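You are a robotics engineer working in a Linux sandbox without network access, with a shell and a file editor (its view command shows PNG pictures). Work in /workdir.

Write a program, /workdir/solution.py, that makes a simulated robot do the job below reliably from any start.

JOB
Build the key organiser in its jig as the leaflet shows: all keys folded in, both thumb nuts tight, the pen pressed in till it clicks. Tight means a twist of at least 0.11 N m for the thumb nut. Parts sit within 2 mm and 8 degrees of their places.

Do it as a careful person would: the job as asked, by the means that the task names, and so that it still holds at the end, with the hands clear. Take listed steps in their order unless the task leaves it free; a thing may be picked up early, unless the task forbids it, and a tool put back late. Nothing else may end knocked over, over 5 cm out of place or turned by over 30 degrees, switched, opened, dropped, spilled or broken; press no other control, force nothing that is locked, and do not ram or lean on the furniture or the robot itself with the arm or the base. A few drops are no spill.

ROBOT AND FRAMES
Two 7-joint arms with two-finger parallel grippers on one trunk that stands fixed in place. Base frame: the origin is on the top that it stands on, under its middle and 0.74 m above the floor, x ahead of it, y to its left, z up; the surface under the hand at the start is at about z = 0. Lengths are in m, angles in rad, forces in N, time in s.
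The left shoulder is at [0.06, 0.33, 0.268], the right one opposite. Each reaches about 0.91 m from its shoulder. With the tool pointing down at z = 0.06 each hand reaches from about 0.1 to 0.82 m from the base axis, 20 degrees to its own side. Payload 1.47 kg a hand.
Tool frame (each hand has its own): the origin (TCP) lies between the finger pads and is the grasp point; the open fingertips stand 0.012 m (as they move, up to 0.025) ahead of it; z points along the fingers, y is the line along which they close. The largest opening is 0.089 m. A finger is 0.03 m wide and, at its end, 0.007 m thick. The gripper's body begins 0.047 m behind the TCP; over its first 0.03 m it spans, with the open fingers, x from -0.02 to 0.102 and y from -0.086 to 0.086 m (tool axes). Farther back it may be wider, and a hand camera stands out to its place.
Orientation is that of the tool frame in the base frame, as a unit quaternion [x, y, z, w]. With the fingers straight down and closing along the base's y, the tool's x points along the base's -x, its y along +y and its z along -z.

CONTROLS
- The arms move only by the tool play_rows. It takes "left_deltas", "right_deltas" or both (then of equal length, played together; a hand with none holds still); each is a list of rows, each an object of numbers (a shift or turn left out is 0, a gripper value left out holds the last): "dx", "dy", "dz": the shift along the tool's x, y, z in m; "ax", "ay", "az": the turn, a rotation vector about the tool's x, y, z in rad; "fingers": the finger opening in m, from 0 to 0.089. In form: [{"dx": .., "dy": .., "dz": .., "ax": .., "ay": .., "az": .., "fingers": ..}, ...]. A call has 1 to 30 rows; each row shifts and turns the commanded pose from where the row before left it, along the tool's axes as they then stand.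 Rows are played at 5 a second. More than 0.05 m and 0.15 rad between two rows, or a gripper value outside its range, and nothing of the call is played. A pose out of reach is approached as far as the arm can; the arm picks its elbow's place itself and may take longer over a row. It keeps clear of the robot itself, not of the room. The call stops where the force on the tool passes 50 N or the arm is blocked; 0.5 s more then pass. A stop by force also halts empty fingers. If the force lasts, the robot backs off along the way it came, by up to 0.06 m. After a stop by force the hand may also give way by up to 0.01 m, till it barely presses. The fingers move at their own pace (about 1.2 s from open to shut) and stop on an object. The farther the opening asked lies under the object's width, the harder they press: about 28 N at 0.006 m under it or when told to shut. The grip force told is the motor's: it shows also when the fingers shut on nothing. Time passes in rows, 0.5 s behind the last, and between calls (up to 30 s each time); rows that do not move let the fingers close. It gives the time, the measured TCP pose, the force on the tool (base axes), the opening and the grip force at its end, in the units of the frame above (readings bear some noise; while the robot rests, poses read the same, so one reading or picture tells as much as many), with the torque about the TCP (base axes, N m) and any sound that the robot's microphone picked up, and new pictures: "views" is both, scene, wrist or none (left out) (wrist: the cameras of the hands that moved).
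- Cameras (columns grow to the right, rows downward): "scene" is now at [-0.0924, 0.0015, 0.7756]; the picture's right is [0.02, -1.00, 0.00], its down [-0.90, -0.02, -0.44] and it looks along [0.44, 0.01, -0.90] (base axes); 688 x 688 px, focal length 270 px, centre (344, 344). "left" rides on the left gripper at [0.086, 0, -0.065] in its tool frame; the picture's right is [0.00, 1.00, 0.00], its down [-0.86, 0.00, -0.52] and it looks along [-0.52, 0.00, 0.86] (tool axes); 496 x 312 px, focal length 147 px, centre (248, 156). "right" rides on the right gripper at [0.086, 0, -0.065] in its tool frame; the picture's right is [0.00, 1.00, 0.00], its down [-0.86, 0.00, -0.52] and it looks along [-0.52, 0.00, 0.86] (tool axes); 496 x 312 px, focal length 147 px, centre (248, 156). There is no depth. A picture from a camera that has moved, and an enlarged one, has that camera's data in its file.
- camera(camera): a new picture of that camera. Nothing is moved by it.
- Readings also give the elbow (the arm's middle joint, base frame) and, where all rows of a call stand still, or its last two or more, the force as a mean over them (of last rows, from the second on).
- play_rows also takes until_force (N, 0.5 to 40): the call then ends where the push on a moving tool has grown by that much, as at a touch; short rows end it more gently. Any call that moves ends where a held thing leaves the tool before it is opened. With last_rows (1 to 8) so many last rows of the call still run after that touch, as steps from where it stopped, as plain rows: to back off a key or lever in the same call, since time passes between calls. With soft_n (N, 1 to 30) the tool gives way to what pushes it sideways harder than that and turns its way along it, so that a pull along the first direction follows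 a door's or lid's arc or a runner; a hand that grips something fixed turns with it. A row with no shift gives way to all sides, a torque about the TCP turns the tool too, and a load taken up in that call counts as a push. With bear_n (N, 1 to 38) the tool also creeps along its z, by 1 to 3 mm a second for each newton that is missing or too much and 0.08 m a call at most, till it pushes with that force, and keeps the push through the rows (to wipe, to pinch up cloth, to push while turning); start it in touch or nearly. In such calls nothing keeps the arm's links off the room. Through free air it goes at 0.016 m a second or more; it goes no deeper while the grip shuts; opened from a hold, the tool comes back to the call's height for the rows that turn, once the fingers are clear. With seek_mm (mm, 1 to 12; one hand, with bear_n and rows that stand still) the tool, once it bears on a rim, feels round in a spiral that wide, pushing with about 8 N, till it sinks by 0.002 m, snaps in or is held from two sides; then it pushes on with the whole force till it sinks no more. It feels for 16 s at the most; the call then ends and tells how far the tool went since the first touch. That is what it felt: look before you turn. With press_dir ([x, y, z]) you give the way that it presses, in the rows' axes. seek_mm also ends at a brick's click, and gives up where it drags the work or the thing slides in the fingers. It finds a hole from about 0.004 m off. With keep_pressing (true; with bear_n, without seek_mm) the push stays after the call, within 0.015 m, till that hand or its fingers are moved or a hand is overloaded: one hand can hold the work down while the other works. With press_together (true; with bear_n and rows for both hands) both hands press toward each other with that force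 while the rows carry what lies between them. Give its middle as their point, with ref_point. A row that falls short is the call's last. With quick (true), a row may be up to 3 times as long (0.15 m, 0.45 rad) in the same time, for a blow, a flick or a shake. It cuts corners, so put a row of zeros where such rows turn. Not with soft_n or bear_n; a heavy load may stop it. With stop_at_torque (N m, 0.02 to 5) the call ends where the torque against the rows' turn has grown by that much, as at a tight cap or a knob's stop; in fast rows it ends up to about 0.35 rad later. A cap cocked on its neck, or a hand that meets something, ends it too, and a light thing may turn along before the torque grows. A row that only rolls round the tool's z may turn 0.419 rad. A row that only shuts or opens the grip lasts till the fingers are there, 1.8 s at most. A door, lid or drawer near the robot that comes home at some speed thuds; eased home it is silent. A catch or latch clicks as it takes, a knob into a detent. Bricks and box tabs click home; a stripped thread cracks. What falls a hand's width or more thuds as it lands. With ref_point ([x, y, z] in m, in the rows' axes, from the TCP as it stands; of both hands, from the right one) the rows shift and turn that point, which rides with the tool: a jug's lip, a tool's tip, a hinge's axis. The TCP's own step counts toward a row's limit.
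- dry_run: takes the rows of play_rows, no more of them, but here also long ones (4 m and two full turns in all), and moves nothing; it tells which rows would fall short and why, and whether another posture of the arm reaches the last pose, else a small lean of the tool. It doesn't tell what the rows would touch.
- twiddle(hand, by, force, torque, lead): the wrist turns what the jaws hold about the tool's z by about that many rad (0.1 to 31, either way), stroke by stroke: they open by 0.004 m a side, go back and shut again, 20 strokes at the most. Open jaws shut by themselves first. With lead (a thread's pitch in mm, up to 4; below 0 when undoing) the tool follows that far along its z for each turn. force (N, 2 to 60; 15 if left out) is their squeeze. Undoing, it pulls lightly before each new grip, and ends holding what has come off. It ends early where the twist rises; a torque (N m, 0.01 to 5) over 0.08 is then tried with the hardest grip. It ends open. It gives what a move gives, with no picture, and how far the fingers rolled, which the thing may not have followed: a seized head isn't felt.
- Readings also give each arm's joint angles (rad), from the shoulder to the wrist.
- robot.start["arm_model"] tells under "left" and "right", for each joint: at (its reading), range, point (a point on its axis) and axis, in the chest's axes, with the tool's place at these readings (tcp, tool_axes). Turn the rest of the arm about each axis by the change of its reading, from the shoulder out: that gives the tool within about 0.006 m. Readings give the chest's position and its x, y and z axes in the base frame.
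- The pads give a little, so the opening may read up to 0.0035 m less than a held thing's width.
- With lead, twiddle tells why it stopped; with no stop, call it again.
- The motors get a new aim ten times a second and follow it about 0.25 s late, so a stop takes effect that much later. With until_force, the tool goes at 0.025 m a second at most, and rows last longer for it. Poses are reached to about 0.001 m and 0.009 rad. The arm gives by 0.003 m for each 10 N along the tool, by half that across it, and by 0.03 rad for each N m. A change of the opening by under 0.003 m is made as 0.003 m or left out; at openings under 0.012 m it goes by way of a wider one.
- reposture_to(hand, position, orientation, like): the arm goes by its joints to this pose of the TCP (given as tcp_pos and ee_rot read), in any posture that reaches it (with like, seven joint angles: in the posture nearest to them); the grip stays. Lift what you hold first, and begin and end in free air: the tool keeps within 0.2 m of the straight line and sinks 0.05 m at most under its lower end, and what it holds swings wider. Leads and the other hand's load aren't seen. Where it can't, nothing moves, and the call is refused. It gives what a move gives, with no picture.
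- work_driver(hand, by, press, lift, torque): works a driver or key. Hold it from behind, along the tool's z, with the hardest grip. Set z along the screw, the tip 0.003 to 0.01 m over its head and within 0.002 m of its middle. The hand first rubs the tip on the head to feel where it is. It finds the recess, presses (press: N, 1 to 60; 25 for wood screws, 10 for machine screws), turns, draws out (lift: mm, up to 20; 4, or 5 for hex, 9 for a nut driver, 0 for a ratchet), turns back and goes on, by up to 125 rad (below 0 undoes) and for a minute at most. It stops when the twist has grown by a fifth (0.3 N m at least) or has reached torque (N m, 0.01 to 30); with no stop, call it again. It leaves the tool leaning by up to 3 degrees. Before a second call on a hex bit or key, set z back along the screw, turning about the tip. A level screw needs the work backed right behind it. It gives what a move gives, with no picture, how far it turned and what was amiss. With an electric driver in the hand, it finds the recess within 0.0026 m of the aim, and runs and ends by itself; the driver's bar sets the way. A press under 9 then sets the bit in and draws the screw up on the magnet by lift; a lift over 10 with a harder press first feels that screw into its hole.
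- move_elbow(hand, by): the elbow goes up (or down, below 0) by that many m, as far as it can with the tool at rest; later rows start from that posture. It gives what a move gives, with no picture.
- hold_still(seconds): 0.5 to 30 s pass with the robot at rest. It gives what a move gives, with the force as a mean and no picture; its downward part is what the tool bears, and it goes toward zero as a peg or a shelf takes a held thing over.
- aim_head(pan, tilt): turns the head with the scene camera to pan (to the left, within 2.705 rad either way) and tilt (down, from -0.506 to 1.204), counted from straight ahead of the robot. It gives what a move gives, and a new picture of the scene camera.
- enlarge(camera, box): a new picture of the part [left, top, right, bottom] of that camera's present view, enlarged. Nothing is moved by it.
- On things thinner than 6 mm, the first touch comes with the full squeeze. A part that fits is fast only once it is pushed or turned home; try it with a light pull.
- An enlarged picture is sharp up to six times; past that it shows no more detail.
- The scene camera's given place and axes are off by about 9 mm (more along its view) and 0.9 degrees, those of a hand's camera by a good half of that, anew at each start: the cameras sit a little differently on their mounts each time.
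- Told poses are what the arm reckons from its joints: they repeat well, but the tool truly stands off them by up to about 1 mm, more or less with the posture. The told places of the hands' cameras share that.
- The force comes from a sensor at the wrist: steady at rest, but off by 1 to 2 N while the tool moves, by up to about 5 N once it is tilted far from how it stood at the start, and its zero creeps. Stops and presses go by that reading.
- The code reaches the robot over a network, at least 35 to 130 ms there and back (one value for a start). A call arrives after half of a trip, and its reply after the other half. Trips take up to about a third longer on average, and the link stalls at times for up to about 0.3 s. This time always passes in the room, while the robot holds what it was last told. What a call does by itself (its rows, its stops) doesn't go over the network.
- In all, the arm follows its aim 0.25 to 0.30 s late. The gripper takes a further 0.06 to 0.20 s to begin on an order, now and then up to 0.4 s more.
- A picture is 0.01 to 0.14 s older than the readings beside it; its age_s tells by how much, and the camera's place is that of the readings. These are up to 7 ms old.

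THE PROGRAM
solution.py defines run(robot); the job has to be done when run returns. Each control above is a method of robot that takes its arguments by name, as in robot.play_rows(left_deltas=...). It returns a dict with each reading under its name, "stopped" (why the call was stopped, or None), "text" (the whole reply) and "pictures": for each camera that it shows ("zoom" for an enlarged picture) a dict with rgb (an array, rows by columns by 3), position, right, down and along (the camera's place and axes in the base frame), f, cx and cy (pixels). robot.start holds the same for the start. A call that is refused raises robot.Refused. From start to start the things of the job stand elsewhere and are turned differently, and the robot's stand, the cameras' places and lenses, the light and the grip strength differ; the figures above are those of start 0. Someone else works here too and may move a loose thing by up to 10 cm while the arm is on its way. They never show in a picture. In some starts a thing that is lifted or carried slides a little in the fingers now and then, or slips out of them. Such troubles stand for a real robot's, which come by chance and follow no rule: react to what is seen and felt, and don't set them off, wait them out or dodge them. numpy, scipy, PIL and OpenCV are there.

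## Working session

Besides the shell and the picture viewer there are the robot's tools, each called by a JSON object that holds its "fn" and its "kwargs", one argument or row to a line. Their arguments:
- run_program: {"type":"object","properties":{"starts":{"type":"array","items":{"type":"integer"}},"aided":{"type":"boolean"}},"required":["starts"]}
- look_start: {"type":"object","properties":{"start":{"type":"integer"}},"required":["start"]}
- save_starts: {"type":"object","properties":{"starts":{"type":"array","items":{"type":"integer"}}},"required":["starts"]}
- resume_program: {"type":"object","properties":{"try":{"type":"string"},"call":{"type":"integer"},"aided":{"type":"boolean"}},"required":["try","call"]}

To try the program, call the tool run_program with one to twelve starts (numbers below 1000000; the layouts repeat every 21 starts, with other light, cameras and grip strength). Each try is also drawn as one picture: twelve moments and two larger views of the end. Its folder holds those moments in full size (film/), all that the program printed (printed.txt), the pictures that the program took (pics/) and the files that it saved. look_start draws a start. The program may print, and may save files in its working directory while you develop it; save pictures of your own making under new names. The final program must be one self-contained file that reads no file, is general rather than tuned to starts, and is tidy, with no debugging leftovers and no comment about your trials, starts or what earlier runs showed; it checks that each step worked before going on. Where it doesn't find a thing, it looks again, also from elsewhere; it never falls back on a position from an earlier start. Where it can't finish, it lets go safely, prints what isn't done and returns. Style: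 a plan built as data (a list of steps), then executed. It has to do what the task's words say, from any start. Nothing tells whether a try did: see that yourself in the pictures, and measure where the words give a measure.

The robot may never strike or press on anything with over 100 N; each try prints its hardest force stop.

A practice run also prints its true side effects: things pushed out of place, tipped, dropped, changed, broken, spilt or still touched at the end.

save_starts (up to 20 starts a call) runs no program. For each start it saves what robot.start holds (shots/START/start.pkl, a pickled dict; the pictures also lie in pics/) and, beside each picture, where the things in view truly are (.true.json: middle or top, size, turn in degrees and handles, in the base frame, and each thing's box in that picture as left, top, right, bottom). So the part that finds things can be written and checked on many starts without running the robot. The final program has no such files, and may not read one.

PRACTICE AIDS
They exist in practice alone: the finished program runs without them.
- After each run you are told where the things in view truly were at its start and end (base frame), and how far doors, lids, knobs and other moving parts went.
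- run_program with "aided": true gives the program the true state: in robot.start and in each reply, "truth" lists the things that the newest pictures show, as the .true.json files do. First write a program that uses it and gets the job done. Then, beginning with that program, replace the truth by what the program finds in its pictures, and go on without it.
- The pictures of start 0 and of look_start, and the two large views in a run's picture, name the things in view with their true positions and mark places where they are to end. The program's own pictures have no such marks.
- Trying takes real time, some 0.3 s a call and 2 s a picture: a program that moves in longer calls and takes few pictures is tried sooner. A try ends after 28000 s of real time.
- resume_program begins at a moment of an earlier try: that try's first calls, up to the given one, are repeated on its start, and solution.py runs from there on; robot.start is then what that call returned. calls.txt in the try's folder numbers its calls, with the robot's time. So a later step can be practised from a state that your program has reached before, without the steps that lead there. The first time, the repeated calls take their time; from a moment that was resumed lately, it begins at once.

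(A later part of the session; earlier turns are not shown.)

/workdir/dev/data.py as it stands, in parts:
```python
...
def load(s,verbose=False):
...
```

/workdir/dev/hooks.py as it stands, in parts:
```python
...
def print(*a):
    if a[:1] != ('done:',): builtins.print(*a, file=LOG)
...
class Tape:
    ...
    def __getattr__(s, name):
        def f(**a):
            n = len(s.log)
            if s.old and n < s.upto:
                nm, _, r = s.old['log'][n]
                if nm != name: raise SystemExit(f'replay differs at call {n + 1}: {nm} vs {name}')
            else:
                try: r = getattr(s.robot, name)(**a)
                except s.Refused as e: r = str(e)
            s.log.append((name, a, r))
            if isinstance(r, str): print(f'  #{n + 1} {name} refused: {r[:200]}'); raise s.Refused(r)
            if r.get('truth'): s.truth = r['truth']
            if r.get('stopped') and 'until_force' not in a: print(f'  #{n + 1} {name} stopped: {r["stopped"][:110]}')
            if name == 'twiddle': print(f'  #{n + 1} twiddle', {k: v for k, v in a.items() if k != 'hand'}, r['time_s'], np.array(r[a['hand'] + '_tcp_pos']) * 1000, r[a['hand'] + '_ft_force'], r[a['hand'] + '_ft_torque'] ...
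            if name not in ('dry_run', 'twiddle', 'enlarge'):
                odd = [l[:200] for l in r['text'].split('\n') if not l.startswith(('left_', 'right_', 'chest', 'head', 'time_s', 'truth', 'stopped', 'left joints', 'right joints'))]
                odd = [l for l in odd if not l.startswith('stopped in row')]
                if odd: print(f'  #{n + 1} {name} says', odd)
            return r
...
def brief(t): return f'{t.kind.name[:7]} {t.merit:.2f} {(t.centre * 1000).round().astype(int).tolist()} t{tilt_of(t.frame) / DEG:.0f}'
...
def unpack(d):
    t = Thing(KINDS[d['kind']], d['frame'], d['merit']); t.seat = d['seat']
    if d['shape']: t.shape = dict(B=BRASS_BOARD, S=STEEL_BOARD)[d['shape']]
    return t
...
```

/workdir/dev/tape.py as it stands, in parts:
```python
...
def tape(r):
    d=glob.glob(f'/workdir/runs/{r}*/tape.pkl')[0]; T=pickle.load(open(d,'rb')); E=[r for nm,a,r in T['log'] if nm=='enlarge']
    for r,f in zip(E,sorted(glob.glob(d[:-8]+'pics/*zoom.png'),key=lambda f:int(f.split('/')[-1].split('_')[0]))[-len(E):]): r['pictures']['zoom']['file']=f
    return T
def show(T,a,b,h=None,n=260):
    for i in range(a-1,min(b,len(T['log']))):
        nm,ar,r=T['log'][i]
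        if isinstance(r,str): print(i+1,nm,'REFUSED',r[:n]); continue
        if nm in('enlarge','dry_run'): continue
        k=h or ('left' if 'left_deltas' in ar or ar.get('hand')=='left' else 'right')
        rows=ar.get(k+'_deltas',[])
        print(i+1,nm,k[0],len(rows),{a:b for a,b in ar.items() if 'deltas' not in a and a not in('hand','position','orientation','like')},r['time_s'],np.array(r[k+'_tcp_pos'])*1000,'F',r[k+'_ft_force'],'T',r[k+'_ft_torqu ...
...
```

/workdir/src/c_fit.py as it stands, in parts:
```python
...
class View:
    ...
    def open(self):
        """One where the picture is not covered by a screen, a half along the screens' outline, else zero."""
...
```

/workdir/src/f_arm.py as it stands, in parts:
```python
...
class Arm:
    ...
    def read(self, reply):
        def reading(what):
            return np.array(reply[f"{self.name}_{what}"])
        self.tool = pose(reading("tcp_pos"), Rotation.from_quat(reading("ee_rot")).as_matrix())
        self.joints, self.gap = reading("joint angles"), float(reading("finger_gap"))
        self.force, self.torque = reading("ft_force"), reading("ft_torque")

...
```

```bash
cd /workdir; ls -d runs/026*; dev/lg 026
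```

```text
runs/026_start0
runs/026_start1
runs/026_start10
runs/026_start11
runs/026_start12
runs/026_start13
runs/026_start2
runs/026_start4
runs/026_start5
runs/026_start7
runs/026_start8
runs/026_start9
== 026_start0
STEP 1
== 026_start1
STEP 8
 #289 lowered to -1.0 of 15.8 F [-1.3  0.1  3. ] off [ 0.21 -0.55] t=417.1 err [-0.27 -0.7  -0.62] t1 y-98.0
STEP 10
 #328 over right lay cost 4.2 w20 lean10  [-0.16 -0.59 -0.01  2.96 -0.04  0.96 -0.14]
STEP 11
 #365 over right pass cost 3.3 w62 lean0 floor [-0.82 -0.35 -0.05  2.83 -0.03  0.66 -2.42]
      2 no clear way for the left arm
 #387 laid pen 2.42 [261, -120, 5] t65
 #389 over right pass cost 4.5 w62 lean15 floor [ 0.62 -0.29  0.02  2.75  0.34  0.82  0.92]
      2 no clear way for the left arm
 #409 laid pen 1.77 [260, -119, 6] t128
 #419 over right pass cost 2.5 w62 lean2  [ 0.77 -0.38  0.01  2.85  0.05  0.66 -1.36]
 #427 over right pass cost 3.8 w62 lean0 floor [ 0.78 -0.37  0.05  2.85  0.03  0.66  1.85]
      2 no clear way for the left arm
 #449 laid pen 2.21 [261, -119, 5] t65
rss 578 calls 450 cpu 160 time 978.4
== 026_start10
STEP 0
  #52 reposture_to stopped: stopped (left hand): the held thing left the tool; the commanded pose is now the measured one
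the post scale slipped out of the fingers
the post scale caught on the pocket's rim
STEP 6
 #271 lowered to 18.1 of 18.8 F [ 0.1 -0.9 -0.3] off [-0.49 -0.15] t=415.7 err [ 0.29 -0.07  1.11] t0 y-132.0
 #272 bore 6 {'seek_mm': 3} [410.   99.8  52.3] [ 0.9  0.8 -0.1] err [ 0.49 -0.51  0.62] t1 y-132.0
STEP 7
 #291 over right lay cost 7.8 w4 lean0  [ 1.11  1.03  0.02  0.86 -0.02  1.25  1.13]
the spacer ring is not where it was seen
 #310 over right lay cost 7.3 w18 lean22 floor [ 1.01  0.42  0.05  1.94  0.53  0.65 -1.45]
 #320 over left lay cost 7.8 w3 lean0  [ 0.43 -0.53  0.    2.96 -0.01  0.72  0.95]
 #339 laid spacer  2.21 [360, -20, 8] t52
 #364 lowered to 24.6 of 18.8 F [0.8 0.1 0.3] off [ 0.25 -0.05] t=565.3 err [1.88 1.68 4.16] t15 y-141.0
  #365 play_rows stopped: stopped in row 2 (left hand): the held thing left the tool; the commanded pose is now the measured one
the spacer ring slipped out of the fingers
      2 the spacer ring cannot be taken: there is no room for the fingers
 #395 over right lay cost 7.9 w4 lean0  [ 0.93  0.29  0.03  2.09 -0.01  0.77  0.7 ]
 #405 over left lay cost 7.4 w18 lean40  [ 0.49 -0.27  0.02  2.85  1.51  0.49 -2.16]
      2 the spacer ring is not where it was seen
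rss 517 calls 431 cpu 162 time 681.7
== 026_start11
STEP 2
  #107 reposture_to refused: it found no way there; nothing moved
  #124 play_rows stopped: stopped in row 2 (left hand): the arm was blocked (forearm on something outside); the commanded pose is now th
  #124 play_rows says ['the left forearm leant on something, up to 68 N', 'hardest press of base, trunk or arm so far: 68 N', 'stops so far: 1']
  #125 play_rows says ['hardest press of base, trunk or arm so far: 68 N', 'stops so far: 1']
  #126 reposture_to says ['hardest press of base, trunk or arm so far: 68 N', 'stops so far: 1']
  #128 hold_still says ['hardest press of base, trunk or arm so far: 68 N', 'stops so far: 1']
  #133 play_rows says ['hardest press of base, trunk or arm so far: 68 N', 'stops so far: 1']
  #134 play_rows says ['hardest press of base, trunk or arm so far: 68 N', 'stops so far: 1']
  #135 play_rows says ['hardest press of base, trunk or arm so far: 68 N', 'stops so far: 1']
  #136 play_rows says ['hardest press of base, trunk or arm so far: 68 N', 'stops so far: 1']
  #137 hold_still says ['hardest press of base, trunk or arm so far: 68 N', 'stops so far: 1']
STEP 3
  #140 reposture_to says ['hardest press of base, trunk or arm so far: 68 N', 'stops so far: 1']
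  #141 reposture_to says ['hardest press of base, trunk or arm so far: 68 N', 'stops so far: 1']
  #142 reposture_to says ['hardest press of base, trunk or arm so far: 68 N', 'stops so far: 1']
  #143 reposture_to says ['hardest press of base, trunk or arm so far: 68 N', 'stops so far: 1']
  #144 reposture_to says ['hardest press of base, trunk or arm so far: 68 N', 'stops so far: 1']
  #146 play_rows says ['hardest press of base, trunk or arm so far: 68 N', 'stops so far: 1']
  #147 hold_still says ['hardest press of base, trunk or arm so far: 68 N', 'stops so far: 1']
  #150 play_rows says ['hardest press of base, trunk or arm so far: 68 N', 'stops so far: 1']
  #151 hold_still says ['hardest press of base, trunk or arm so far: 68 N', 'stops so far: 1']
  #154 play_rows says ['hardest press of base, trunk or arm so far: 68 N', 'stops so far: 1']
  #155 play_rows says ['hardest press of base, trunk or arm so far: 68 N', 'stops so far: 1']
  #156 play_rows says ['hardest press of base, trunk or arm so far: 68 N', 'stops so far: 1']
  #157 play_rows says ['hardest press of base, trunk or arm so far: 68 N', 'stops so far: 1']
  #158 play_rows says ['hardest press of base, trunk or arm so far: 68 N', 'stops so far: 1']
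  #159 play_rows says ['hardest press of base, trunk or arm so far: 68 N', 'stops so far: 1']
  #160 reposture_to says ['hardest press of base, trunk or arm so far: 68 N', 'stops so far: 1']
  #162 hold_still says ['hardest press of base, trunk or arm so far: 68 N', 'stops so far: 1']
  #171 play_rows says ['hardest press of base, trunk or arm so far: 68 N', 'stops so far: 1']
  #172 play_rows says ['hardest press of base, trunk or arm so far: 68 N', 'stops so far: 1']
  #173 play_rows says ['hardest press of base, trunk or arm so far: 68 N', 'stops so far: 1']
  #174 play_rows says ['hardest press of base, trunk or arm so far: 68 N', 'stops so far: 1']
  #175 hold_still says ['hardest press of base, trunk or arm so far: 68 N', 'stops so far: 1']
STEP 4
  #178 reposture_to says ['hardest press of base, trunk or arm so far: 68 N', 'stops so far: 1']
  #179 reposture_to says ['hardest press of base, trunk or arm so far: 68 N', 'stops so far: 1']
  #180 reposture_to says ['hardest press of base, trunk or arm so far: 68 N', 'stops so far: 1']
  #181 reposture_to says ['hardest press of base, trunk or arm so far: 68 N', 'stops so far: 1']
  #182 reposture_to says ['hardest press of base, trunk or arm so far: 68 N', 'stops so far: 1']
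  #184 play_rows says ['hardest press of base, trunk or arm so far: 68 N', 'stops so far: 1']
  #185 hold_still says ['hardest press of base, trunk or arm so far: 68 N', 'stops so far: 1']
  #187 play_rows says ['hardest press of base, trunk or arm so far: 68 N', 'stops so far: 1']
  #188 hold_still says ['hardest press of base, trunk or arm so far: 68 N', 'stops so far: 1']
  #190 play_rows says ['hardest press of base, trunk or arm so far: 68 N', 'stops so far: 1']
  #191 play_rows says ['hardest press of base, trunk or arm so far: 68 N', 'stops so far: 1']
  #192 play_rows says ['hardest press of base, trunk or arm so far: 68 N', 'stops so far: 1']
  #193 play_rows says ['hardest press of base, trunk or arm so far: 68 N', 'stops so far: 1']
  #194 play_rows says ['hardest press of base, trunk or arm so far: 68 N', 'stops so far: 1']
  #195 play_rows says ['hardest press of base, trunk or arm so far: 68 N', 'stops so far: 1']
  #196 reposture_to says ['hardest press of base, trunk or arm so far: 68 N', 'stops so far: 1']
  #198 hold_still says ['hardest press of base, trunk or arm so far: 68 N', 'stops so far: 1']
  #202 play_rows says ['hardest press of base, trunk or arm so far: 68 N', 'stops so far: 1']
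  #203 play_rows says ['hardest press of base, trunk or arm so far: 68 N', 'stops so far: 1']
  #204 play_rows says ['hardest press of base, trunk or arm so far: 68 N', 'stops so far: 1']
  #205 play_rows says ['hardest press of base, trunk or arm so far: 68 N', 'stops so far: 1']
  #206 hold_still says ['hardest press of base, trunk or arm so far: 68 N', 'stops so far: 1']
STEP 5
  #210 reposture_to says ['hardest press of base, trunk or arm so far: 68 N', 'stops so far: 1']
  #211 reposture_to says ['hardest press of base, trunk or arm so far: 68 N', 'stops so far: 1']
  #213 hold_still says ['hardest press of base, trunk or arm so far: 68 N', 'stops so far: 1']
  #215 play_rows says ['hardest press of base, trunk or arm so far: 68 N', 'stops so far: 1']
  #216 hold_still says ['hardest press of base, trunk or arm so far: 68 N', 'stops so far: 1']
  #218 play_rows says ['hardest press of base, trunk or arm so far: 68 N', 'stops so far: 1']
  #219 play_rows says ['hardest press of base, trunk or arm so far: 68 N', 'stops so far: 1']
  #220 play_rows says ['hardest press of base, trunk or arm so far: 68 N', 'stops so far: 1']
  #221 play_rows says ['hardest press of base, trunk or arm so far: 68 N', 'stops so far: 1']
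  #222 play_rows stopped: stopped in row 2 (left hand): the held thing left the tool; the commanded pose is now the measured one
  #222 play_rows says ['hardest press of base, trunk or arm so far: 68 N', 'stops so far: 1']
the steel key slipped out of the fingers
  #223 play_rows says ['hardest press of base, trunk or arm so far: 68 N', 'stops so far: 1']
  #224 reposture_to says ['hardest press of base, trunk or arm so far: 68 N', 'stops so far: 1']
  #225 reposture_to says ['hardest press of base, trunk or arm so far: 68 N', 'stops so far: 1']
  #226 reposture_to says ['hardest press of base, trunk or arm so far: 68 N', 'stops so far: 1']
  #227 hold_still says ['hardest press of base, trunk or arm so far: 68 N', 'stops so far: 1']
  #230 reposture_to says ['hardest press of base, trunk or arm so far: 68 N', 'stops so far: 1']
  #231 reposture_to says ['hardest press of base, trunk or arm so far: 68 N', 'stops so far: 1']
  #232 reposture_to says ['hardest press of base, trunk or arm so far: 68 N', 'stops so far: 1']
  #233 hold_still says ['hardest press of base, trunk or arm so far: 68 N', 'stops so far: 1']
  #236 reposture_to says ['hardest press of base, trunk or arm so far: 68 N', 'stops so far: 1']
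  #238 play_rows says ['hardest press of base, trunk or arm so far: 68 N', 'stops so far: 1']
  #239 hold_still says ['hardest press of base, trunk or arm so far: 68 N', 'stops so far: 1']
  #241 play_rows says ['hardest press of base, trunk or arm so far: 68 N', 'stops so far: 1']
  #242 hold_still says ['hardest press of base, trunk or arm so far: 68 N', 'stops so far: 1']
  #244 play_rows says ['hardest press of base, trunk or arm so far: 68 N', 'stops so far: 1']
  #245 play_rows says ['hardest press of base, trunk or arm so far: 68 N', 'stops so far: 1']
  #246 play_rows says ['hardest press of base, trunk or arm so far: 68 N', 'stops so far: 1']
  #247 play_rows says ['hardest press of base, trunk or arm so far: 68 N', 'stops so far: 1']
  #248 play_rows says ['hardest press of base, trunk or arm so far: 68 N', 'stops so far: 1']
  #249 play_rows says ['hardest press of base, trunk or arm so far: 68 N', 'stops so far: 1']
  #250 reposture_to says ['hardest press of base, trunk or arm so far: 68 N', 'stops so far: 1']
  #252 hold_still says ['hardest press of base, trunk or arm so far: 68 N', 'stops so far: 1']
  #256 play_rows says ['hardest press of base, trunk or arm so far: 68 N', 'stops so far: 1']
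  #257 play_rows says ['hardest press of base, trunk or arm so far: 68 N', 'stops so far: 1']
  #258 play_rows says ['hardest press of base, trunk or arm so far: 68 N', 'stops so far: 1']
  #259 play_rows says ['hardest press of base, trunk or arm so far: 68 N', 'stops so far: 1']
  #260 hold_still says ['hardest press of base, trunk or arm so far: 68 N', 'stops so far: 1']
STEP 6
  #264 reposture_to says ['hardest press of base, trunk or arm so far: 68 N', 'stops so far: 1']
  #265 reposture_to says ['hardest press of base, trunk or arm so far: 68 N', 'stops so far: 1']
  #266 reposture_to says ['hardest press of base, trunk or arm so far: 68 N', 'stops so far: 1']
  #268 play_rows says ['hardest press of base, trunk or arm so far: 68 N', 'stops so far: 1']
  #269 hold_still says ['hardest press of base, trunk or arm so far: 68 N', 'stops so far: 1']
  #271 play_rows says ['hardest press of base, trunk or arm so far: 68 N', 'stops so far: 1']
  #272 hold_still says ['hardest press of base, trunk or arm so far: 68 N', 'stops so far: 1']
  #274 play_rows says ['hardest press of base, trunk or arm so far: 68 N', 'stops so far: 1']
  #275 play_rows says ['hardest press of base, trunk or arm so far: 68 N', 'stops so far: 1']
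  #276 play_rows says ['hardest press of base, trunk or arm so far: 68 N', 'stops so far: 1']
  #277 play_rows says ['hardest press of base, trunk or arm so far: 68 N', 'stops so far: 1']
  #278 play_rows says ['hardest press of base, trunk or arm so far: 68 N', 'stops so far: 1']
  #279 play_rows says ['hardest press of base, trunk or arm so far: 68 N', 'stops so far: 1']
  #280 reposture_to says ['hardest press of base, trunk or arm so far: 68 N', 'stops so far: 1']
  #282 hold_still says ['hardest press of base, trunk or arm so far: 68 N', 'stops so far: 1']
  #287 play_rows says ['hardest press of base, trunk or arm so far: 68 N', 'stops so far: 1']
  #288 play_rows says ['hardest press of base, trunk or arm so far: 68 N', 'stops so far: 1']
  #289 play_rows says ['hardest press of base, trunk or arm so far: 68 N', 'stops so far: 1']
  #290 play_rows says ['hardest press of base, trunk or arm so far: 68 N', 'stops so far: 1']
  #291 hold_still says ['hardest press of base, trunk or arm so far: 68 N', 'stops so far: 1']
STEP 7
  #296 reposture_to says ['hardest press of base, trunk or arm so far: 68 N', 'stops so far: 1']
  #297 reposture_to says ['hardest press of base, trunk or arm so far: 68 N', 'stops so far: 1']
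  #298 reposture_to says ['hardest press of base, trunk or arm so far: 68 N', 'stops so far: 1']
  #300 hold_still says ['hardest press of base, trunk or arm so far: 68 N', 'stops so far: 1']
  #302 play_rows says ['hardest press of base, trunk or arm so far: 68 N', 'stops so far: 1']
  #303 hold_still says ['hardest press of base, trunk or arm so far: 68 N', 'stops so far: 1']
  #305 play_rows says ['hardest press of base, trunk or arm so far: 68 N', 'stops so far: 1']
  #306 play_rows says ['hardest press of base, trunk or arm so far: 68 N', 'stops so far: 1']
  #307 play_rows says ['hardest press of base, trunk or arm so far: 68 N', 'stops so far: 1']
  #308 play_rows says ['hardest press of base, trunk or arm so far: 68 N', 'stops so far: 1']
  #309 play_rows says ['hardest press of base, trunk or arm so far: 68 N', 'stops so far: 1']
  #310 play_rows says ['hardest press of base, trunk or arm so far: 68 N', 'stops so far: 1']
  #311 reposture_to says ['hardest press of base, trunk or arm so far: 68 N', 'stops so far: 1']
  #313 hold_still says ['hardest press of base, trunk or arm so far: 68 N', 'stops so far: 1']
  #318 play_rows says ['hardest press of base, trunk or arm so far: 68 N', 'stops so far: 1']
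  #319 play_rows says ['hardest press of base, trunk or arm so far: 68 N', 'stops so far: 1']
 #319 lowered to 18.6 of 18.8 F [ 0.  -0.1  0. ] off [ 0.6  -0.07] t=509.1 err [ 0.88 -0.45  0.63] t1 y-122.0
< truncated lines 193-244 >
  #404 reposture_to says ['hardest press of base, trunk or arm so far: 68 N', 'stops so far: 1']
  #405 hold_still says ['hardest press of base, trunk or arm so far: 68 N', 'stops so far: 1']
  #408 reposture_to says ['hardest press of base, trunk or arm so far: 68 N', 'stops so far: 1']
  #409 reposture_to says ['hardest press of base, trunk or arm so far: 68 N', 'stops so far: 1']
  #410 hold_still says ['hardest press of base, trunk or arm so far: 68 N', 'stops so far: 1']
  #413 reposture_to says ['hardest press of base, trunk or arm so far: 68 N', 'stops so far: 1']
  #414 reposture_to says ['hardest press of base, trunk or arm so far: 68 N', 'stops so far: 1']
  #415 reposture_to says ['hardest press of base, trunk or arm so far: 68 N', 'stops so far: 1']
 #416 over left lay cost 5.0 w20 lean0 floor [ 1.26  0.34  0.04  2.02 -0.02  0.78 -0.1 ]
  #417 hold_still says ['hardest press of base, trunk or arm so far: 68 N', 'stops so far: 1']
  #419 play_rows says ['hardest press of base, trunk or arm so far: 68 N', 'stops so far: 1']
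  #420 hold_still says ['hardest press of base, trunk or arm so far: 68 N', 'stops so far: 1']
  #422 play_rows says ['hardest press of base, trunk or arm so far: 68 N', 'stops so far: 1']
  #423 play_rows says ['hardest press of base, trunk or arm so far: 68 N', 'stops so far: 1']
  #424 play_rows says ['hardest press of base, trunk or arm so far: 68 N', 'stops so far: 1']
  #425 play_rows says ['hardest press of base, trunk or arm so far: 68 N', 'stops so far: 1']
  #426 play_rows says ['hardest press of base, trunk or arm so far: 68 N', 'stops so far: 1']
  #427 play_rows says ['hardest press of base, trunk or arm so far: 68 N', 'stops so far: 1']
  #428 reposture_to says ['hardest press of base, trunk or arm so far: 68 N', 'stops so far: 1']
  #430 hold_still says ['hardest press of base, trunk or arm so far: 68 N', 'stops so far: 1']
  #435 play_rows says ['hardest press of base, trunk or arm so far: 68 N', 'stops so far: 1']
  #436 play_rows says ['hardest press of base, trunk or arm so far: 68 N', 'stops so far: 1']
 #436 lowered to 7.1 of 7.8 F [ 0.2 -0.2  0.8] off [-0.64 -1.04] t=825.5 err [ 1.59 -0.86  2.62] t0 y75.0
 #437 bore 6 {'seek_mm': 2} [263.   50.6  69.8] [-0.8 -0.1  6.6] err [ 0.91 -0.93  2.02] t1 y73.0
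  #439 play_rows says ['hardest press of base, trunk or arm so far: 68 N', 'stops so far: 1']
  #441 play_rows says ['hardest press of base, trunk or arm so far: 68 N', 'stops so far: 1']
  #443 play_rows says ['hardest press of base, trunk or arm so far: 68 N', 'stops so far: 1']
  #444 hold_still says ['hardest press of base, trunk or arm so far: 68 N', 'stops so far: 1']
STEP 11
  #447 reposture_to says ['hardest press of base, trunk or arm so far: 68 N', 'stops so far: 1']
  #448 hold_still says ['hardest press of base, trunk or arm so far: 68 N', 'stops so far: 1']
  #451 reposture_to says ['hardest press of base, trunk or arm so far: 68 N', 'stops so far: 1']
  #452 reposture_to says ['hardest press of base, trunk or arm so far: 68 N', 'stops so far: 1']
  #453 hold_still says ['hardest press of base, trunk or arm so far: 68 N', 'stops so far: 1']
  #456 reposture_to says ['hardest press of base, trunk or arm so far: 68 N', 'stops so far: 1']
 #457 over left pass cost 2.6 w62 lean15 floor [ 1.11  0.29 -0.02  2.12  0.36  0.6  -2.35]
  #458 play_rows says ['hardest press of base, trunk or arm so far: 68 N', 'stops so far: 1']
  #459 hold_still says ['hardest press of base, trunk or arm so far: 68 N', 'stops so far: 1']
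  #461 play_rows says ['hardest press of base, trunk or arm so far: 68 N', 'stops so far: 1']
  #462 hold_still says ['hardest press of base, trunk or arm so far: 68 N', 'stops so far: 1']
  #464 play_rows says ['hardest press of base, trunk or arm so far: 68 N', 'stops so far: 1']
  #465 reposture_to says ['hardest press of base, trunk or arm so far: 68 N', 'stops so far: 1']
 #466 over left pass cost 4.6 w62 lean14 floor [ 1.1   0.3   0.    2.09  0.34  0.66 -2.33]
  #467 hold_still says ['hardest press of base, trunk or arm so far: 68 N', 'stops so far: 1']
  #469 play_rows says ['hardest press of base, trunk or arm so far: 68 N', 'stops so far: 1']
  #470 hold_still says ['hardest press of base, trunk or arm so far: 68 N', 'stops so far: 1']
  #472 play_rows says ['hardest press of base, trunk or arm so far: 68 N', 'stops so far: 1']
  #473 play_rows says ['hardest press of base, trunk or arm so far: 68 N', 'stops so far: 1']
  #474 play_rows says ['hardest press of base, trunk or arm so far: 68 N', 'stops so far: 1']
  #475 play_rows says ['hardest press of base, trunk or arm so far: 68 N', 'stops so far: 1']
  #476 play_rows says ['hardest press of base, trunk or arm so far: 68 N', 'stops so far: 1']
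  #477 play_rows says ['hardest press of base, trunk or arm so far: 68 N', 'stops so far: 1']
  #478 reposture_to says ['hardest press of base, trunk or arm so far: 68 N', 'stops so far: 1']
  #479 reposture_to says ['hardest press of base, trunk or arm so far: 68 N', 'stops so far: 1']
  #480 play_rows says ['hardest press of base, trunk or arm so far: 68 N', 'stops so far: 1']
  #481 play_rows says ['hardest press of base, trunk or arm so far: 68 N', 'stops so far: 1']
  #482 hold_still says ['hardest press of base, trunk or arm so far: 68 N', 'stops so far: 1']
  #484 play_rows says ['hardest press of base, trunk or arm so far: 68 N', 'stops so far: 1']
  #485 hold_still says ['hardest press of base, trunk or arm so far: 68 N', 'stops so far: 1']
  #487 play_rows says ['hardest press of base, trunk or arm so far: 68 N', 'stops so far: 1']
  #488 play_rows says ['hardest press of base, trunk or arm so far: 68 N', 'stops so far: 1']
  #489 play_rows says ['hardest press of base, trunk or arm so far: 68 N', 'stops so far: 1']
  #490 play_rows says ['hardest press of base, trunk or arm so far: 68 N', 'stops so far: 1']
  #491 play_rows says ['hardest press of base, trunk or arm so far: 68 N', 'stops so far: 1']
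  #492 play_rows says ['hardest press of base, trunk or arm so far: 68 N', 'stops so far: 1']
 #492 handed over
  #493 reposture_to says ['hardest press of base, trunk or arm so far: 68 N', 'stops so far: 1']
  #494 reposture_to says ['hardest press of base, trunk or arm so far: 68 N', 'stops so far: 1']
  #496 hold_still says ['hardest press of base, trunk or arm so far: 68 N', 'stops so far: 1']
  #500 play_rows says ['hardest press of base, trunk or arm so far: 68 N', 'stops so far: 1']
  #501 play_rows says ['hardest press of base, trunk or arm so far: 68 N', 'stops so far: 1']
 #502 bore 24 {'seek_mm': 3} [288.9  88.6  65.7] [2.3 6.  6.9] err [-2.12 -2.7  -2.59] t0 y-122.0
  #503 play_rows says ['hardest press of base, trunk or arm so far: 68 N', 'stops so far: 1']
  #504 play_rows says ['hardest press of base, trunk or arm so far: 68 N', 'stops so far: 1']
  #505 hold_still says ['hardest press of base, trunk or arm so far: 68 N', 'stops so far: 1']
  #508 reposture_to says ['hardest press of base, trunk or arm so far: 68 N', 'stops so far: 1']
  #510 play_rows says ['hardest press of base, trunk or arm so far: 68 N', 'stops so far: 1']
  #511 play_rows says ['hardest press of base, trunk or arm so far: 68 N', 'stops so far: 1']
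  #512 play_rows says ['hardest press of base, trunk or arm so far: 68 N', 'stops so far: 1']
  #513 play_rows says ['heard: snap', 'hardest press of base, trunk or arm so far: 68 N', 'stops so far: 1']
 #513 bore 24 {} [290.5  90.9  70.2] [-3.2 -7.1 19.7] None
  #514 play_rows says ['hardest press of base, trunk or arm so far: 68 N', 'stops so far: 1']
  #515 play_rows says ['hardest press of base, trunk or arm so far: 68 N', 'stops so far: 1']
  #516 play_rows says ['hardest press of base, trunk or arm so far: 68 N', 'stops so far: 1']
rss 525 calls 516 cpu 197 time 1143.9
== 026_start12
STEP 2
  #118 play_rows says ['right hand out of reach, approached as far as the arm can: row 1 (row 1: the arm is stretched; short by 0.011 m and 0.0 rad)']
STEP 4
 #187 lowered to 20.6 of 21.0 F [ 0.2 -0.4 -0.1] off [0.17 0.44] t=289.6 err [ 0.19 -0.57  0.41] t0 y-100.0
 #188 bore 6 {'seek_mm': 3} [248.3 162.2  49.4] [0.6 0.9 1.2] err [0.54 0.08 0.67] t0 y-99.0
STEP 8
 #310 lowered to -1.0 of 15.8 F [-0.5  0.5  3.3] off [-0.56 -0.42] t=450.1 err [-0.5   0.23 -1.03] t2 y-99.0
STEP 10
the thumb nut is not where it was seen
STEP 11
 #405 over right pass cost 3.5 w62 lean0 floor [ 0.61 -0.2   0.05  2.7   0.02  0.64  0.1 ]
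 #432 handed over
 #441 bore 24 {'seek_mm': 3} [239.8 117.8  63.1] [-0.5  0.9  1.4] err [-0.47  1.96  3.4 ] t0 y-99.0
rss 523 calls 445 cpu 161 time 932.8
== 026_start13
STEP 0
== 026_start2
STEP 0
the post scale caught on the pocket's rim
 #85 bore 6 {'seek_mm': 2} [212.2 181.3  48.8] [-0.5 -1.1  1.3] err [-0.28  0.39 -0.64] t1 y126.0
STEP 1
  #103 play_rows says ['right hand out of reach, approached as far as the arm can: row 3 (row 3: the arm is stretched; short by 0.014 m and 0.07 rad)'
the right hand did not get to its goal: None
  #114 play_rows says ['right hand out of reach, approached as far as the arm can: row 3 (row 3: the arm is stretched; short by 0.015 m and 0.07 rad)'
the right hand did not get to its goal: None
  #124 play_rows says ['right hand out of reach, approached as far as the arm can: row 3 (row 3: the arm is stretched; short by 0.015 m and 0.07 rad)'
the right hand did not get to its goal: None
  #134 play_rows says ['right hand out of reach, approached as far as the arm can: row 3 (row 3: the arm is stretched; short by 0.015 m and 0.07 rad)'
the right hand did not get to its goal: None
  #144 play_rows says ['right hand out of reach, approached as far as the arm can: row 3 (row 3: the arm is stretched; short by 0.014 m and 0.07 rad)'
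the right hand did not get to its goal: None
  #154 play_rows says ['right hand out of reach, approached as far as the arm can: row 3 (row 3: the arm is stretched; short by 0.014 m and 0.07 rad)'
the right hand did not get to its goal: None
  #156 play_rows says ['right hand out of reach, approached as far as the arm can: row 4 (row 4: the arm is stretched; short by 0.026 m and 0.0 rad)']
rss 593 calls 156 cpu 97 time 221.8
== 026_start4
STEP 0
  #60 play_rows stopped: stopped in row 3 (left hand): the held thing left the tool; the commanded pose is now the measured one
the post scale slipped out of the fingers
the fingers did not close on the post scale as they should
 #166 lowered to -0.1 of 4.6 F [-0.1  0.1  0.5] off [-0.23 -0.65] t=273.6 err [1.32 0.41 0.88] t0 y161.0
STEP 2
  #215 play_rows says ['right hand out of reach, approached as far as the arm can: row 1 (row 1: the arm is stretched; short by 0.011 m and 0.0 rad)']
STEP 3
 #252 lowered to 21.9 of 23.0 F [ 0.   0.1 -0.2] off [-0.2 -0. ] t=395.7 err [-0.42  0.74 -0.63] t1 y161.0
 #253 bore 6 {'seek_mm': 3} [281.7 111.1  44.1] [-2.  -1.8  5.3] err [-0.54 -0.07 -1.43] t1 y159.0
STEP 7
 #360 lowered to 19.6 of 18.8 F [0.2 0.5 0.6] off [-0.5  -0.37] t=555.9 err [ 2.11 -0.43  1.79] t1 y-111.0
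 #361 bore 6 {'seek_mm': 3} [329.8  92.3  52.2] [-0.5  0.4  0.8] err [ 1.77 -0.42  2.39] t1 y-110.0
STEP 8
 #395 lowered to -1.2 of 15.8 F [-0.3 -0.2  2. ] off [-0.13 -0.01] t=599.0 err [ 0.23  0.01 -1.09] t1 y-20.0
STEP 9
 #404 over left lay cost 4.2 w20 lean1 floor [ 1.33  0.53  0.01  1.72 -0.03  0.89  1.29]
 #422 laid thumb n 2.22 [280, 0, 6] t0
 #446 lowered to 6.2 of 7.8 F [-0.4  1.7 -2.5] off [ 0.16 -0.09] t=664.7 err [1.04 0.64 0.71] t1 y28.0
  #448 play_rows stopped: stopped in row 3 (left hand): the held thing left the tool; the commanded pose is now the measured one
the thumb nut slipped out of the fingers
STEP 11
 #527 over left pass cost 5.5 w62 lean0 floor [ 0.95  0.82  0.04  1.23 -0.03  1.09 -2.22]
 #536 over left lay cost 9.5 w64 lean0 floor [ 0.94  0.82  0.04  1.24 -0.03  1.09 -2.15]
 #554 laid pen 2.34 [280, -20, 5] t53
 #556 over left pass cost 4.6 w62 lean27 floor [ 1.12 -0.05  0.08  2.57 -0.84  0.61 -1.24]
 #582 handed over
 #592 bore 24 {'seek_mm': 3} [280.5 111.7  64.6] [ 0.5 -0.7  2.9] err [-2.23  1.23 -3.04] t2 y161.0
 #597 lies False [0.61 0.72] [ 0.53 -0.34  6.58 -1.58 -5.33  0.11]
 #597 seated False err [ 0.16  0.88 -0.91] t0 y161.0
 #607 bore 24 {} [284.7 111.7  71.5] [-4.8 -7.  21.3] None
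  #608 play_rows says ['heard: snap']
 #608 bore 30 {} [284.7 111.5  70.4] [ -5.6 -11.7  30. ] None
rss 526 calls 611 cpu 195 time 1247.7
== 026_start5
STEP 0
  #34 reposture_to refused: it found no way there; nothing moved
STEP 4
  #157 reposture_to refused: it found no way there; nothing moved
STEP 7
  #258 play_rows says ['right hand out of reach, approached as far as the arm can: row 2 (row 2: the arm would meet the other arm; short by 0.006 m an
the right hand did not get to its goal: None
 #280 lowered to 6.1 of 18.8 F [-0.4 -1.9  0. ] off [-0.26 -0.33] t=430.4 err [-0.49  0.7   0.37] t1 y-92.0
STEP 8
 #310 lowered to -0.7 of 15.8 F [-0.3  0.1  0. ] off [ 0.   -0.26] t=471.5 err [-0.8   0.89 -1.33] t2 y-55.0
STEP 9
 #318 over right lay cost 7.7 w20 lean51 floor [-0.76 -0.06 -0.01  2.63  0.08  1.47  2.96]
 #339 laid thumb n 2.34 [340, -80, 6] t0
STEP 11
 #432 bore 24 {'seek_mm': 3} [198.8 -66.7  64.2] [-1.  -0.7 -1.1] err [ 0.14 -0.81 -1.05] t0 y-57.0
rss 566 calls 436 cpu 130 time 965.2
== 026_start7
STEP 1
== 026_start8
STEP 6
 #242 seated False err [-0.47  1.11 -0.06] t0 y-128.0
STEP 8
 #304 lowered to -1.0 of 15.8 F [-0.2 -0.2  2.6] off [-0.   -0.68] t=451.9 err [-0.22 -0.51 -0.37] t1 y-9.0
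STEP 9
 #312 over left lay cost 5.9 w20 lean30 floor [ 0.74  0.49  0.05  1.83  0.68  0.84 -1.86]
 #332 laid thumb n 2.08 [400, -20, 6] t0
STEP 10
 #388 lowered to 6.2 of 7.8 F [ 0.1 -0.3  1.4] off [-0.68  0.8 ] t=729.0 err [-0.04 -1.53  1.39] t0 y136.0
STEP 11
 #420 bore 24 {'seek_mm': 3} [282.1  82.5  63.9] [-1.3  0.2  3.7] err [ 1.22 -0.74 -0.85] t1 y-9.0
rss 524 calls 424 cpu 146 time 939.3
== 026_start9
STEP 1
  #78 play_rows says ['right hand out of reach, approached as far as the arm can: row 3 (row 3: the arm is stretched; short by 0.003 m and 0.017 rad)'
STEP 6
 #256 lies False [0.67 0.26] [  0.5   -0.45   3.12   3.02   3.58 -82.37]
 #256 seated False err [ 0.17 -0.84 -0.58] t0 y-149.0
STEP 7
 #300 lies False [0.43 0.  ] [  0.31  -0.44   3.09   1.03   3.47 -37.17]
 #300 seated False err [-0.27  0.33 -0.43] t0 y-124.0
STEP 8
 #332 lowered to -0.7 of 15.8 F [-1.4  0.8  3.4] off [-0.27  0.04] t=483.4 err [ 0.47  0.3  -1.26] t2 y-119.0
STEP 9
the thumb nut is not where it was seen
 #361 over left lay cost 4.4 w20 lean0  [ 0.96  0.79  0.04  1.28 -0.03  1.07 -2.15]
STEP 11
 #433 over right lay cost 7.1 w16 lean22 floor [-0.09 -0.18 -0.03  2.66  0.54  0.79 -2.1 ]
 #452 laid pen 2.49 [342, -41, 7] t0
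 #464 over left pass cost 3.9 w62 lean0 floor [ 0.83  0.18  0.09  2.25 -0.02  0.71 -0.12]
 #491 handed over
 #501 bore 24 {'seek_mm': 3} [221.7   2.7  63.1] [-0.8 -0.2  1. ] err [ 0.27 -0.64 -2.57] t0 y60.0
rss 592 calls 505 cpu 193 time 1069.9
```

```bash
cd /workdir; export OMP_NUM_THREADS=1; sed -i "s/if not l.startswith('stopped in row')\]/if not l.startswith(('stopped in row', 'hardest press', 'stops so far'))]/" dev/hooks.py; sed -i 's/NOT DONE|^done|/NOT DONE|says ..hardest press|^done|/' dev/lg
cat > /tmp/t.py <<'EOF'
exec(open('/workdir/dev/kin.py').read())
# stretch statistics
rows=[]
for d in sorted(glob.glob('/workdir/runs/02[56]_start*/tape.pkl')):
    T=pickle.load(open(d,'rb'))
    for i,(nm,a,r) in enumerate(T['log']):
        if isinstance(r,str) or nm in('enlarge',): continue
        if 'stretched' in r['text'] and nm!='dry_run':
            h='left' if 'left_deltas' in a else 'right'
            rows.append((d[14:25],i+1,h,r[h+'_joint angles'],np.round(r[h+'_tcp_pos'],3).tolist()))
for r in rows[::2]: print(r)
m=T['start']['arm_model']['left']; print(m['range'])
js=[]
for d in sorted(glob.glob('/workdir/runs/02[56]_start*/tape.pkl')):
    T=pickle.load(open(d,'rb'))
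    for i,(nm,a,r) in enumerate(T['log']):
        if isinstance(r,str) or nm!='play_rows': continue
        h='left' if 'left_deltas' in a else 'right'
        if 'stretched' not in r['text']: js.append(r[h+'_joint angles'][3])
print(np.sort(js)[:60])
EOF
python3 /tmp/t.py
python3 - <<'EOF'
exec(open('/workdir/dev/kin.py').read())
T=tape('026_start11'); show(T,104,127,n=100)
for n in (122,123,124): 
    r=T['log'][n-1][2]
    if 'left_joint angles' in r: print(n,r['left_joint angles'],r['left_elbow'],r['left_ee_rot'],r['right_joint angles'])
print([brief(unpack(d)) for d in T['states'][2]['standing']],T['states'][2]['sides'])
EOF
```

```text
('026_start12', 118, 'right', [1.328, 1.34, -0.007, 0.389, 0.005, 1.412, 2.896], [0.235, 0.372, 0.059])
('026_start2/', 114, 'right', [1.335, 1.328, -0.021, 0.424, 0.04, 1.316, -0.265], [0.232, 0.392, 0.062])
('026_start2/', 134, 'right', [1.328, 1.332, 0.009, 0.417, 0.012, 1.319, -0.265], [0.232, 0.392, 0.062])
('026_start2/', 154, 'right', [1.326, 1.337, 0.021, 0.407, -0.005, 1.325, -0.26], [0.233, 0.391, 0.062])
('026_start4/', 215, 'right', [1.323, 1.306, 0.009, 0.454, -0.007, 1.379, -0.246], [0.236, 0.373, 0.06])
[[-3.05433, 3.05433], [-2.02458, 2.05949], [-3.05433, 3.05433], [-0.05236, 3.15905], [-3.05433, 3.05433], [-1.65806, 3.10669], [-3.05433, 3.05433]]
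[0.33  0.367 0.386 0.389 0.389 0.421 0.422 0.456 0.457 0.459 0.461 0.475 0.478 0.487 0.487 0.499 0.499 0.586 0.614 0.632 0.677 0.707 0.716 0.716 0.721 0.721 0.723 0.745 0.754 0.763 0.764 0.775 0.778
 0.798 0.81  0.843 0.85  0.852 0.866 0.866 0.867 0.867 0.897 0.902 0.906 0.949 0.962 0.991 0.998 1.    1.002 1.021 1.021 1.023 1.025 1.03  1.03  1.03  1.031 1.035]
105 reposture_to l 0 {} 184.3 [456.  278.7 300.3] F [0.1, 0.0, 0.0] T [0.0, 0.03, 0.0] g 88.8 
106 reposture_to l 0 {} 185.6 [446.3 227.2 249.7] F [0.0, -0.1, -0.3] T [0.01, 0.0, 0.0] g 88.8 
107 reposture_to REFUSED it found no way there; nothing moved
108 reposture_to r 0 {} 187.6 [360.9 -42.6 181.2] F [0.1, 0.0, 0.3] T [-0.02, 0.02, 0.0] g 32.4 
109 reposture_to r 0 {} 190.0 [ 446.7 -225.1  249.9] F [0.0, -0.2, 0.4] T [0.03, 0.0, 0.0] g 32.4 
110 reposture_to l 0 {} 191.7 [331.  278.5 219.9] F [0.1, 0.1, 0.2] T [-0.01, 0.0, 0.0] g 88.8 
111 reposture_to l 0 {} 194.1 [200.5 306.9  99.1] F [0.4, -0.2, -0.1] T [0.03, 0.06, -0.01] g 88.8 
113 play_rows l 1 {} 195.9 [200.5 306.9  99. ] F [0.3, -0.3, 0.0] T [0.04, 0.05, -0.01] g 68.0 
114 hold_still r 0 {'seconds': 0.5} 197.4 [ 446.6 -225.2  249.9] F [-0.1, -0.1, 0.2] T [0.01, -0.01, 0.0] g 32.4 
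116 play_rows l 2 {} 199.0 [177.6 279.7 110. ] F [0.5, 0.0, -0.1] T [-0.01, 0.08, 0.01] g 68.0 
117 hold_still r 0 {'seconds': 0.5} 200.4 [ 446.6 -225.2  249.9] F [-0.1, -0.2, 0.3] T [0.03, -0.01, 0.0] g 32.4 
119 play_rows l 2 {} 202.1 [200.3 307.6  99.1] F [0.1, 0.0, 0.2] T [0.0, 0.0, 0.0] g 68.0 
120 play_rows l 2 {} 205.8 [182.2 307.7  46.7] F [0.0, 0.0, -0.1] T [-0.01, 0.04, 0.01] g 68.0 
121 play_rows l 4 {'until_force': 3} 207.4 [178.8 308.   35.6] F [0.3, 0.0, -0.1] T [0.01, 0.06, 0.0] g 68.0 
122 play_rows l 1 {} 209.7 [178.8 307.9  35.8] F [0.0, -0.1, 0.1] T [0.02, 0.02, 0.0] g 54.0 
123 play_rows l 3 {} 211.1 [178.5 307.7  47.1] F [0.3, 0.1, -0.1] T [-0.01, 0.05, 0.0] g 54.0 
124 play_rows l 2 {} 213.1 [178.  312.1  63. ] F [0.0, 0.0, -0.1] T [0.01, 0.01, 0.0] g 54.0 stopped in row 2 (left hand): the arm was blocked (forearm on something outside); the commanded pose
125 play_rows l 3 {} 215.3 [236.8 297.1  96.5] F [0.1, 0.2, -0.2] T [-0.03, 0.02, 0.0] g 54.0 
126 reposture_to l 0 {} 220.5 [277.   61.5  97. ] F [0.2, -0.1, -0.1] T [0.03, 0.02, 0.0] g 54.0 
122 [0.89, -1.278, -1.302, 3.138, -1.096, 1.449, 0.843] [-0.075, 0.5769, 0.366] [0.991, -0.001, -0.131, 0.001] [0.265, -0.246, 0.0, 2.234, -0.002, 1.15, -0.002]
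123 [0.88, -1.316, -1.23, 3.133, -1.026, 1.491, 0.838] [-0.08, 0.5771, 0.359] [0.991, -0.001, -0.131, 0.001] [0.265, -0.246, 0.0, 2.234, -0.002, 1.15, -0.002]
124 [0.841, -1.328, -1.112, 3.122, -0.915, 1.522, 0.812] [-0.0911, 0.5688, 0.3611] [0.991, 0.007, -0.133, -0.001] [0.265, -0.246, 0.0, 2.234, -0.002, 1.15, -0.002]
['leaflet 0.91 [495, 80, 132] t0 y94'] [np.float64(-0.6007332287619591), np.float64(0.6199343983091835)]
```

```bash
cd /workdir; ls runs/026_start11/film | head -20; python3 - <<'EOF'
from PIL import Image
im=Image.open('/workdir/shots/11/pics/000_scene.png') if __import__('os').path.exists('/workdir/shots/11/pics/000_scene.png') else None
print(im and im.size)
im=Image.open('/workdir/runs/026_start11/film.png'); print(im.size)
EOF
```

```text
00_0s.png
01_29s.png
02_90s.png
03_119s.png
04_166s.png
05_233s.png
06_293s.png
07_422s.png
08_522s.png
09_728s.png
10_1078s.png
11_1144s.png
(688, 688)
(1280, 1000)
```

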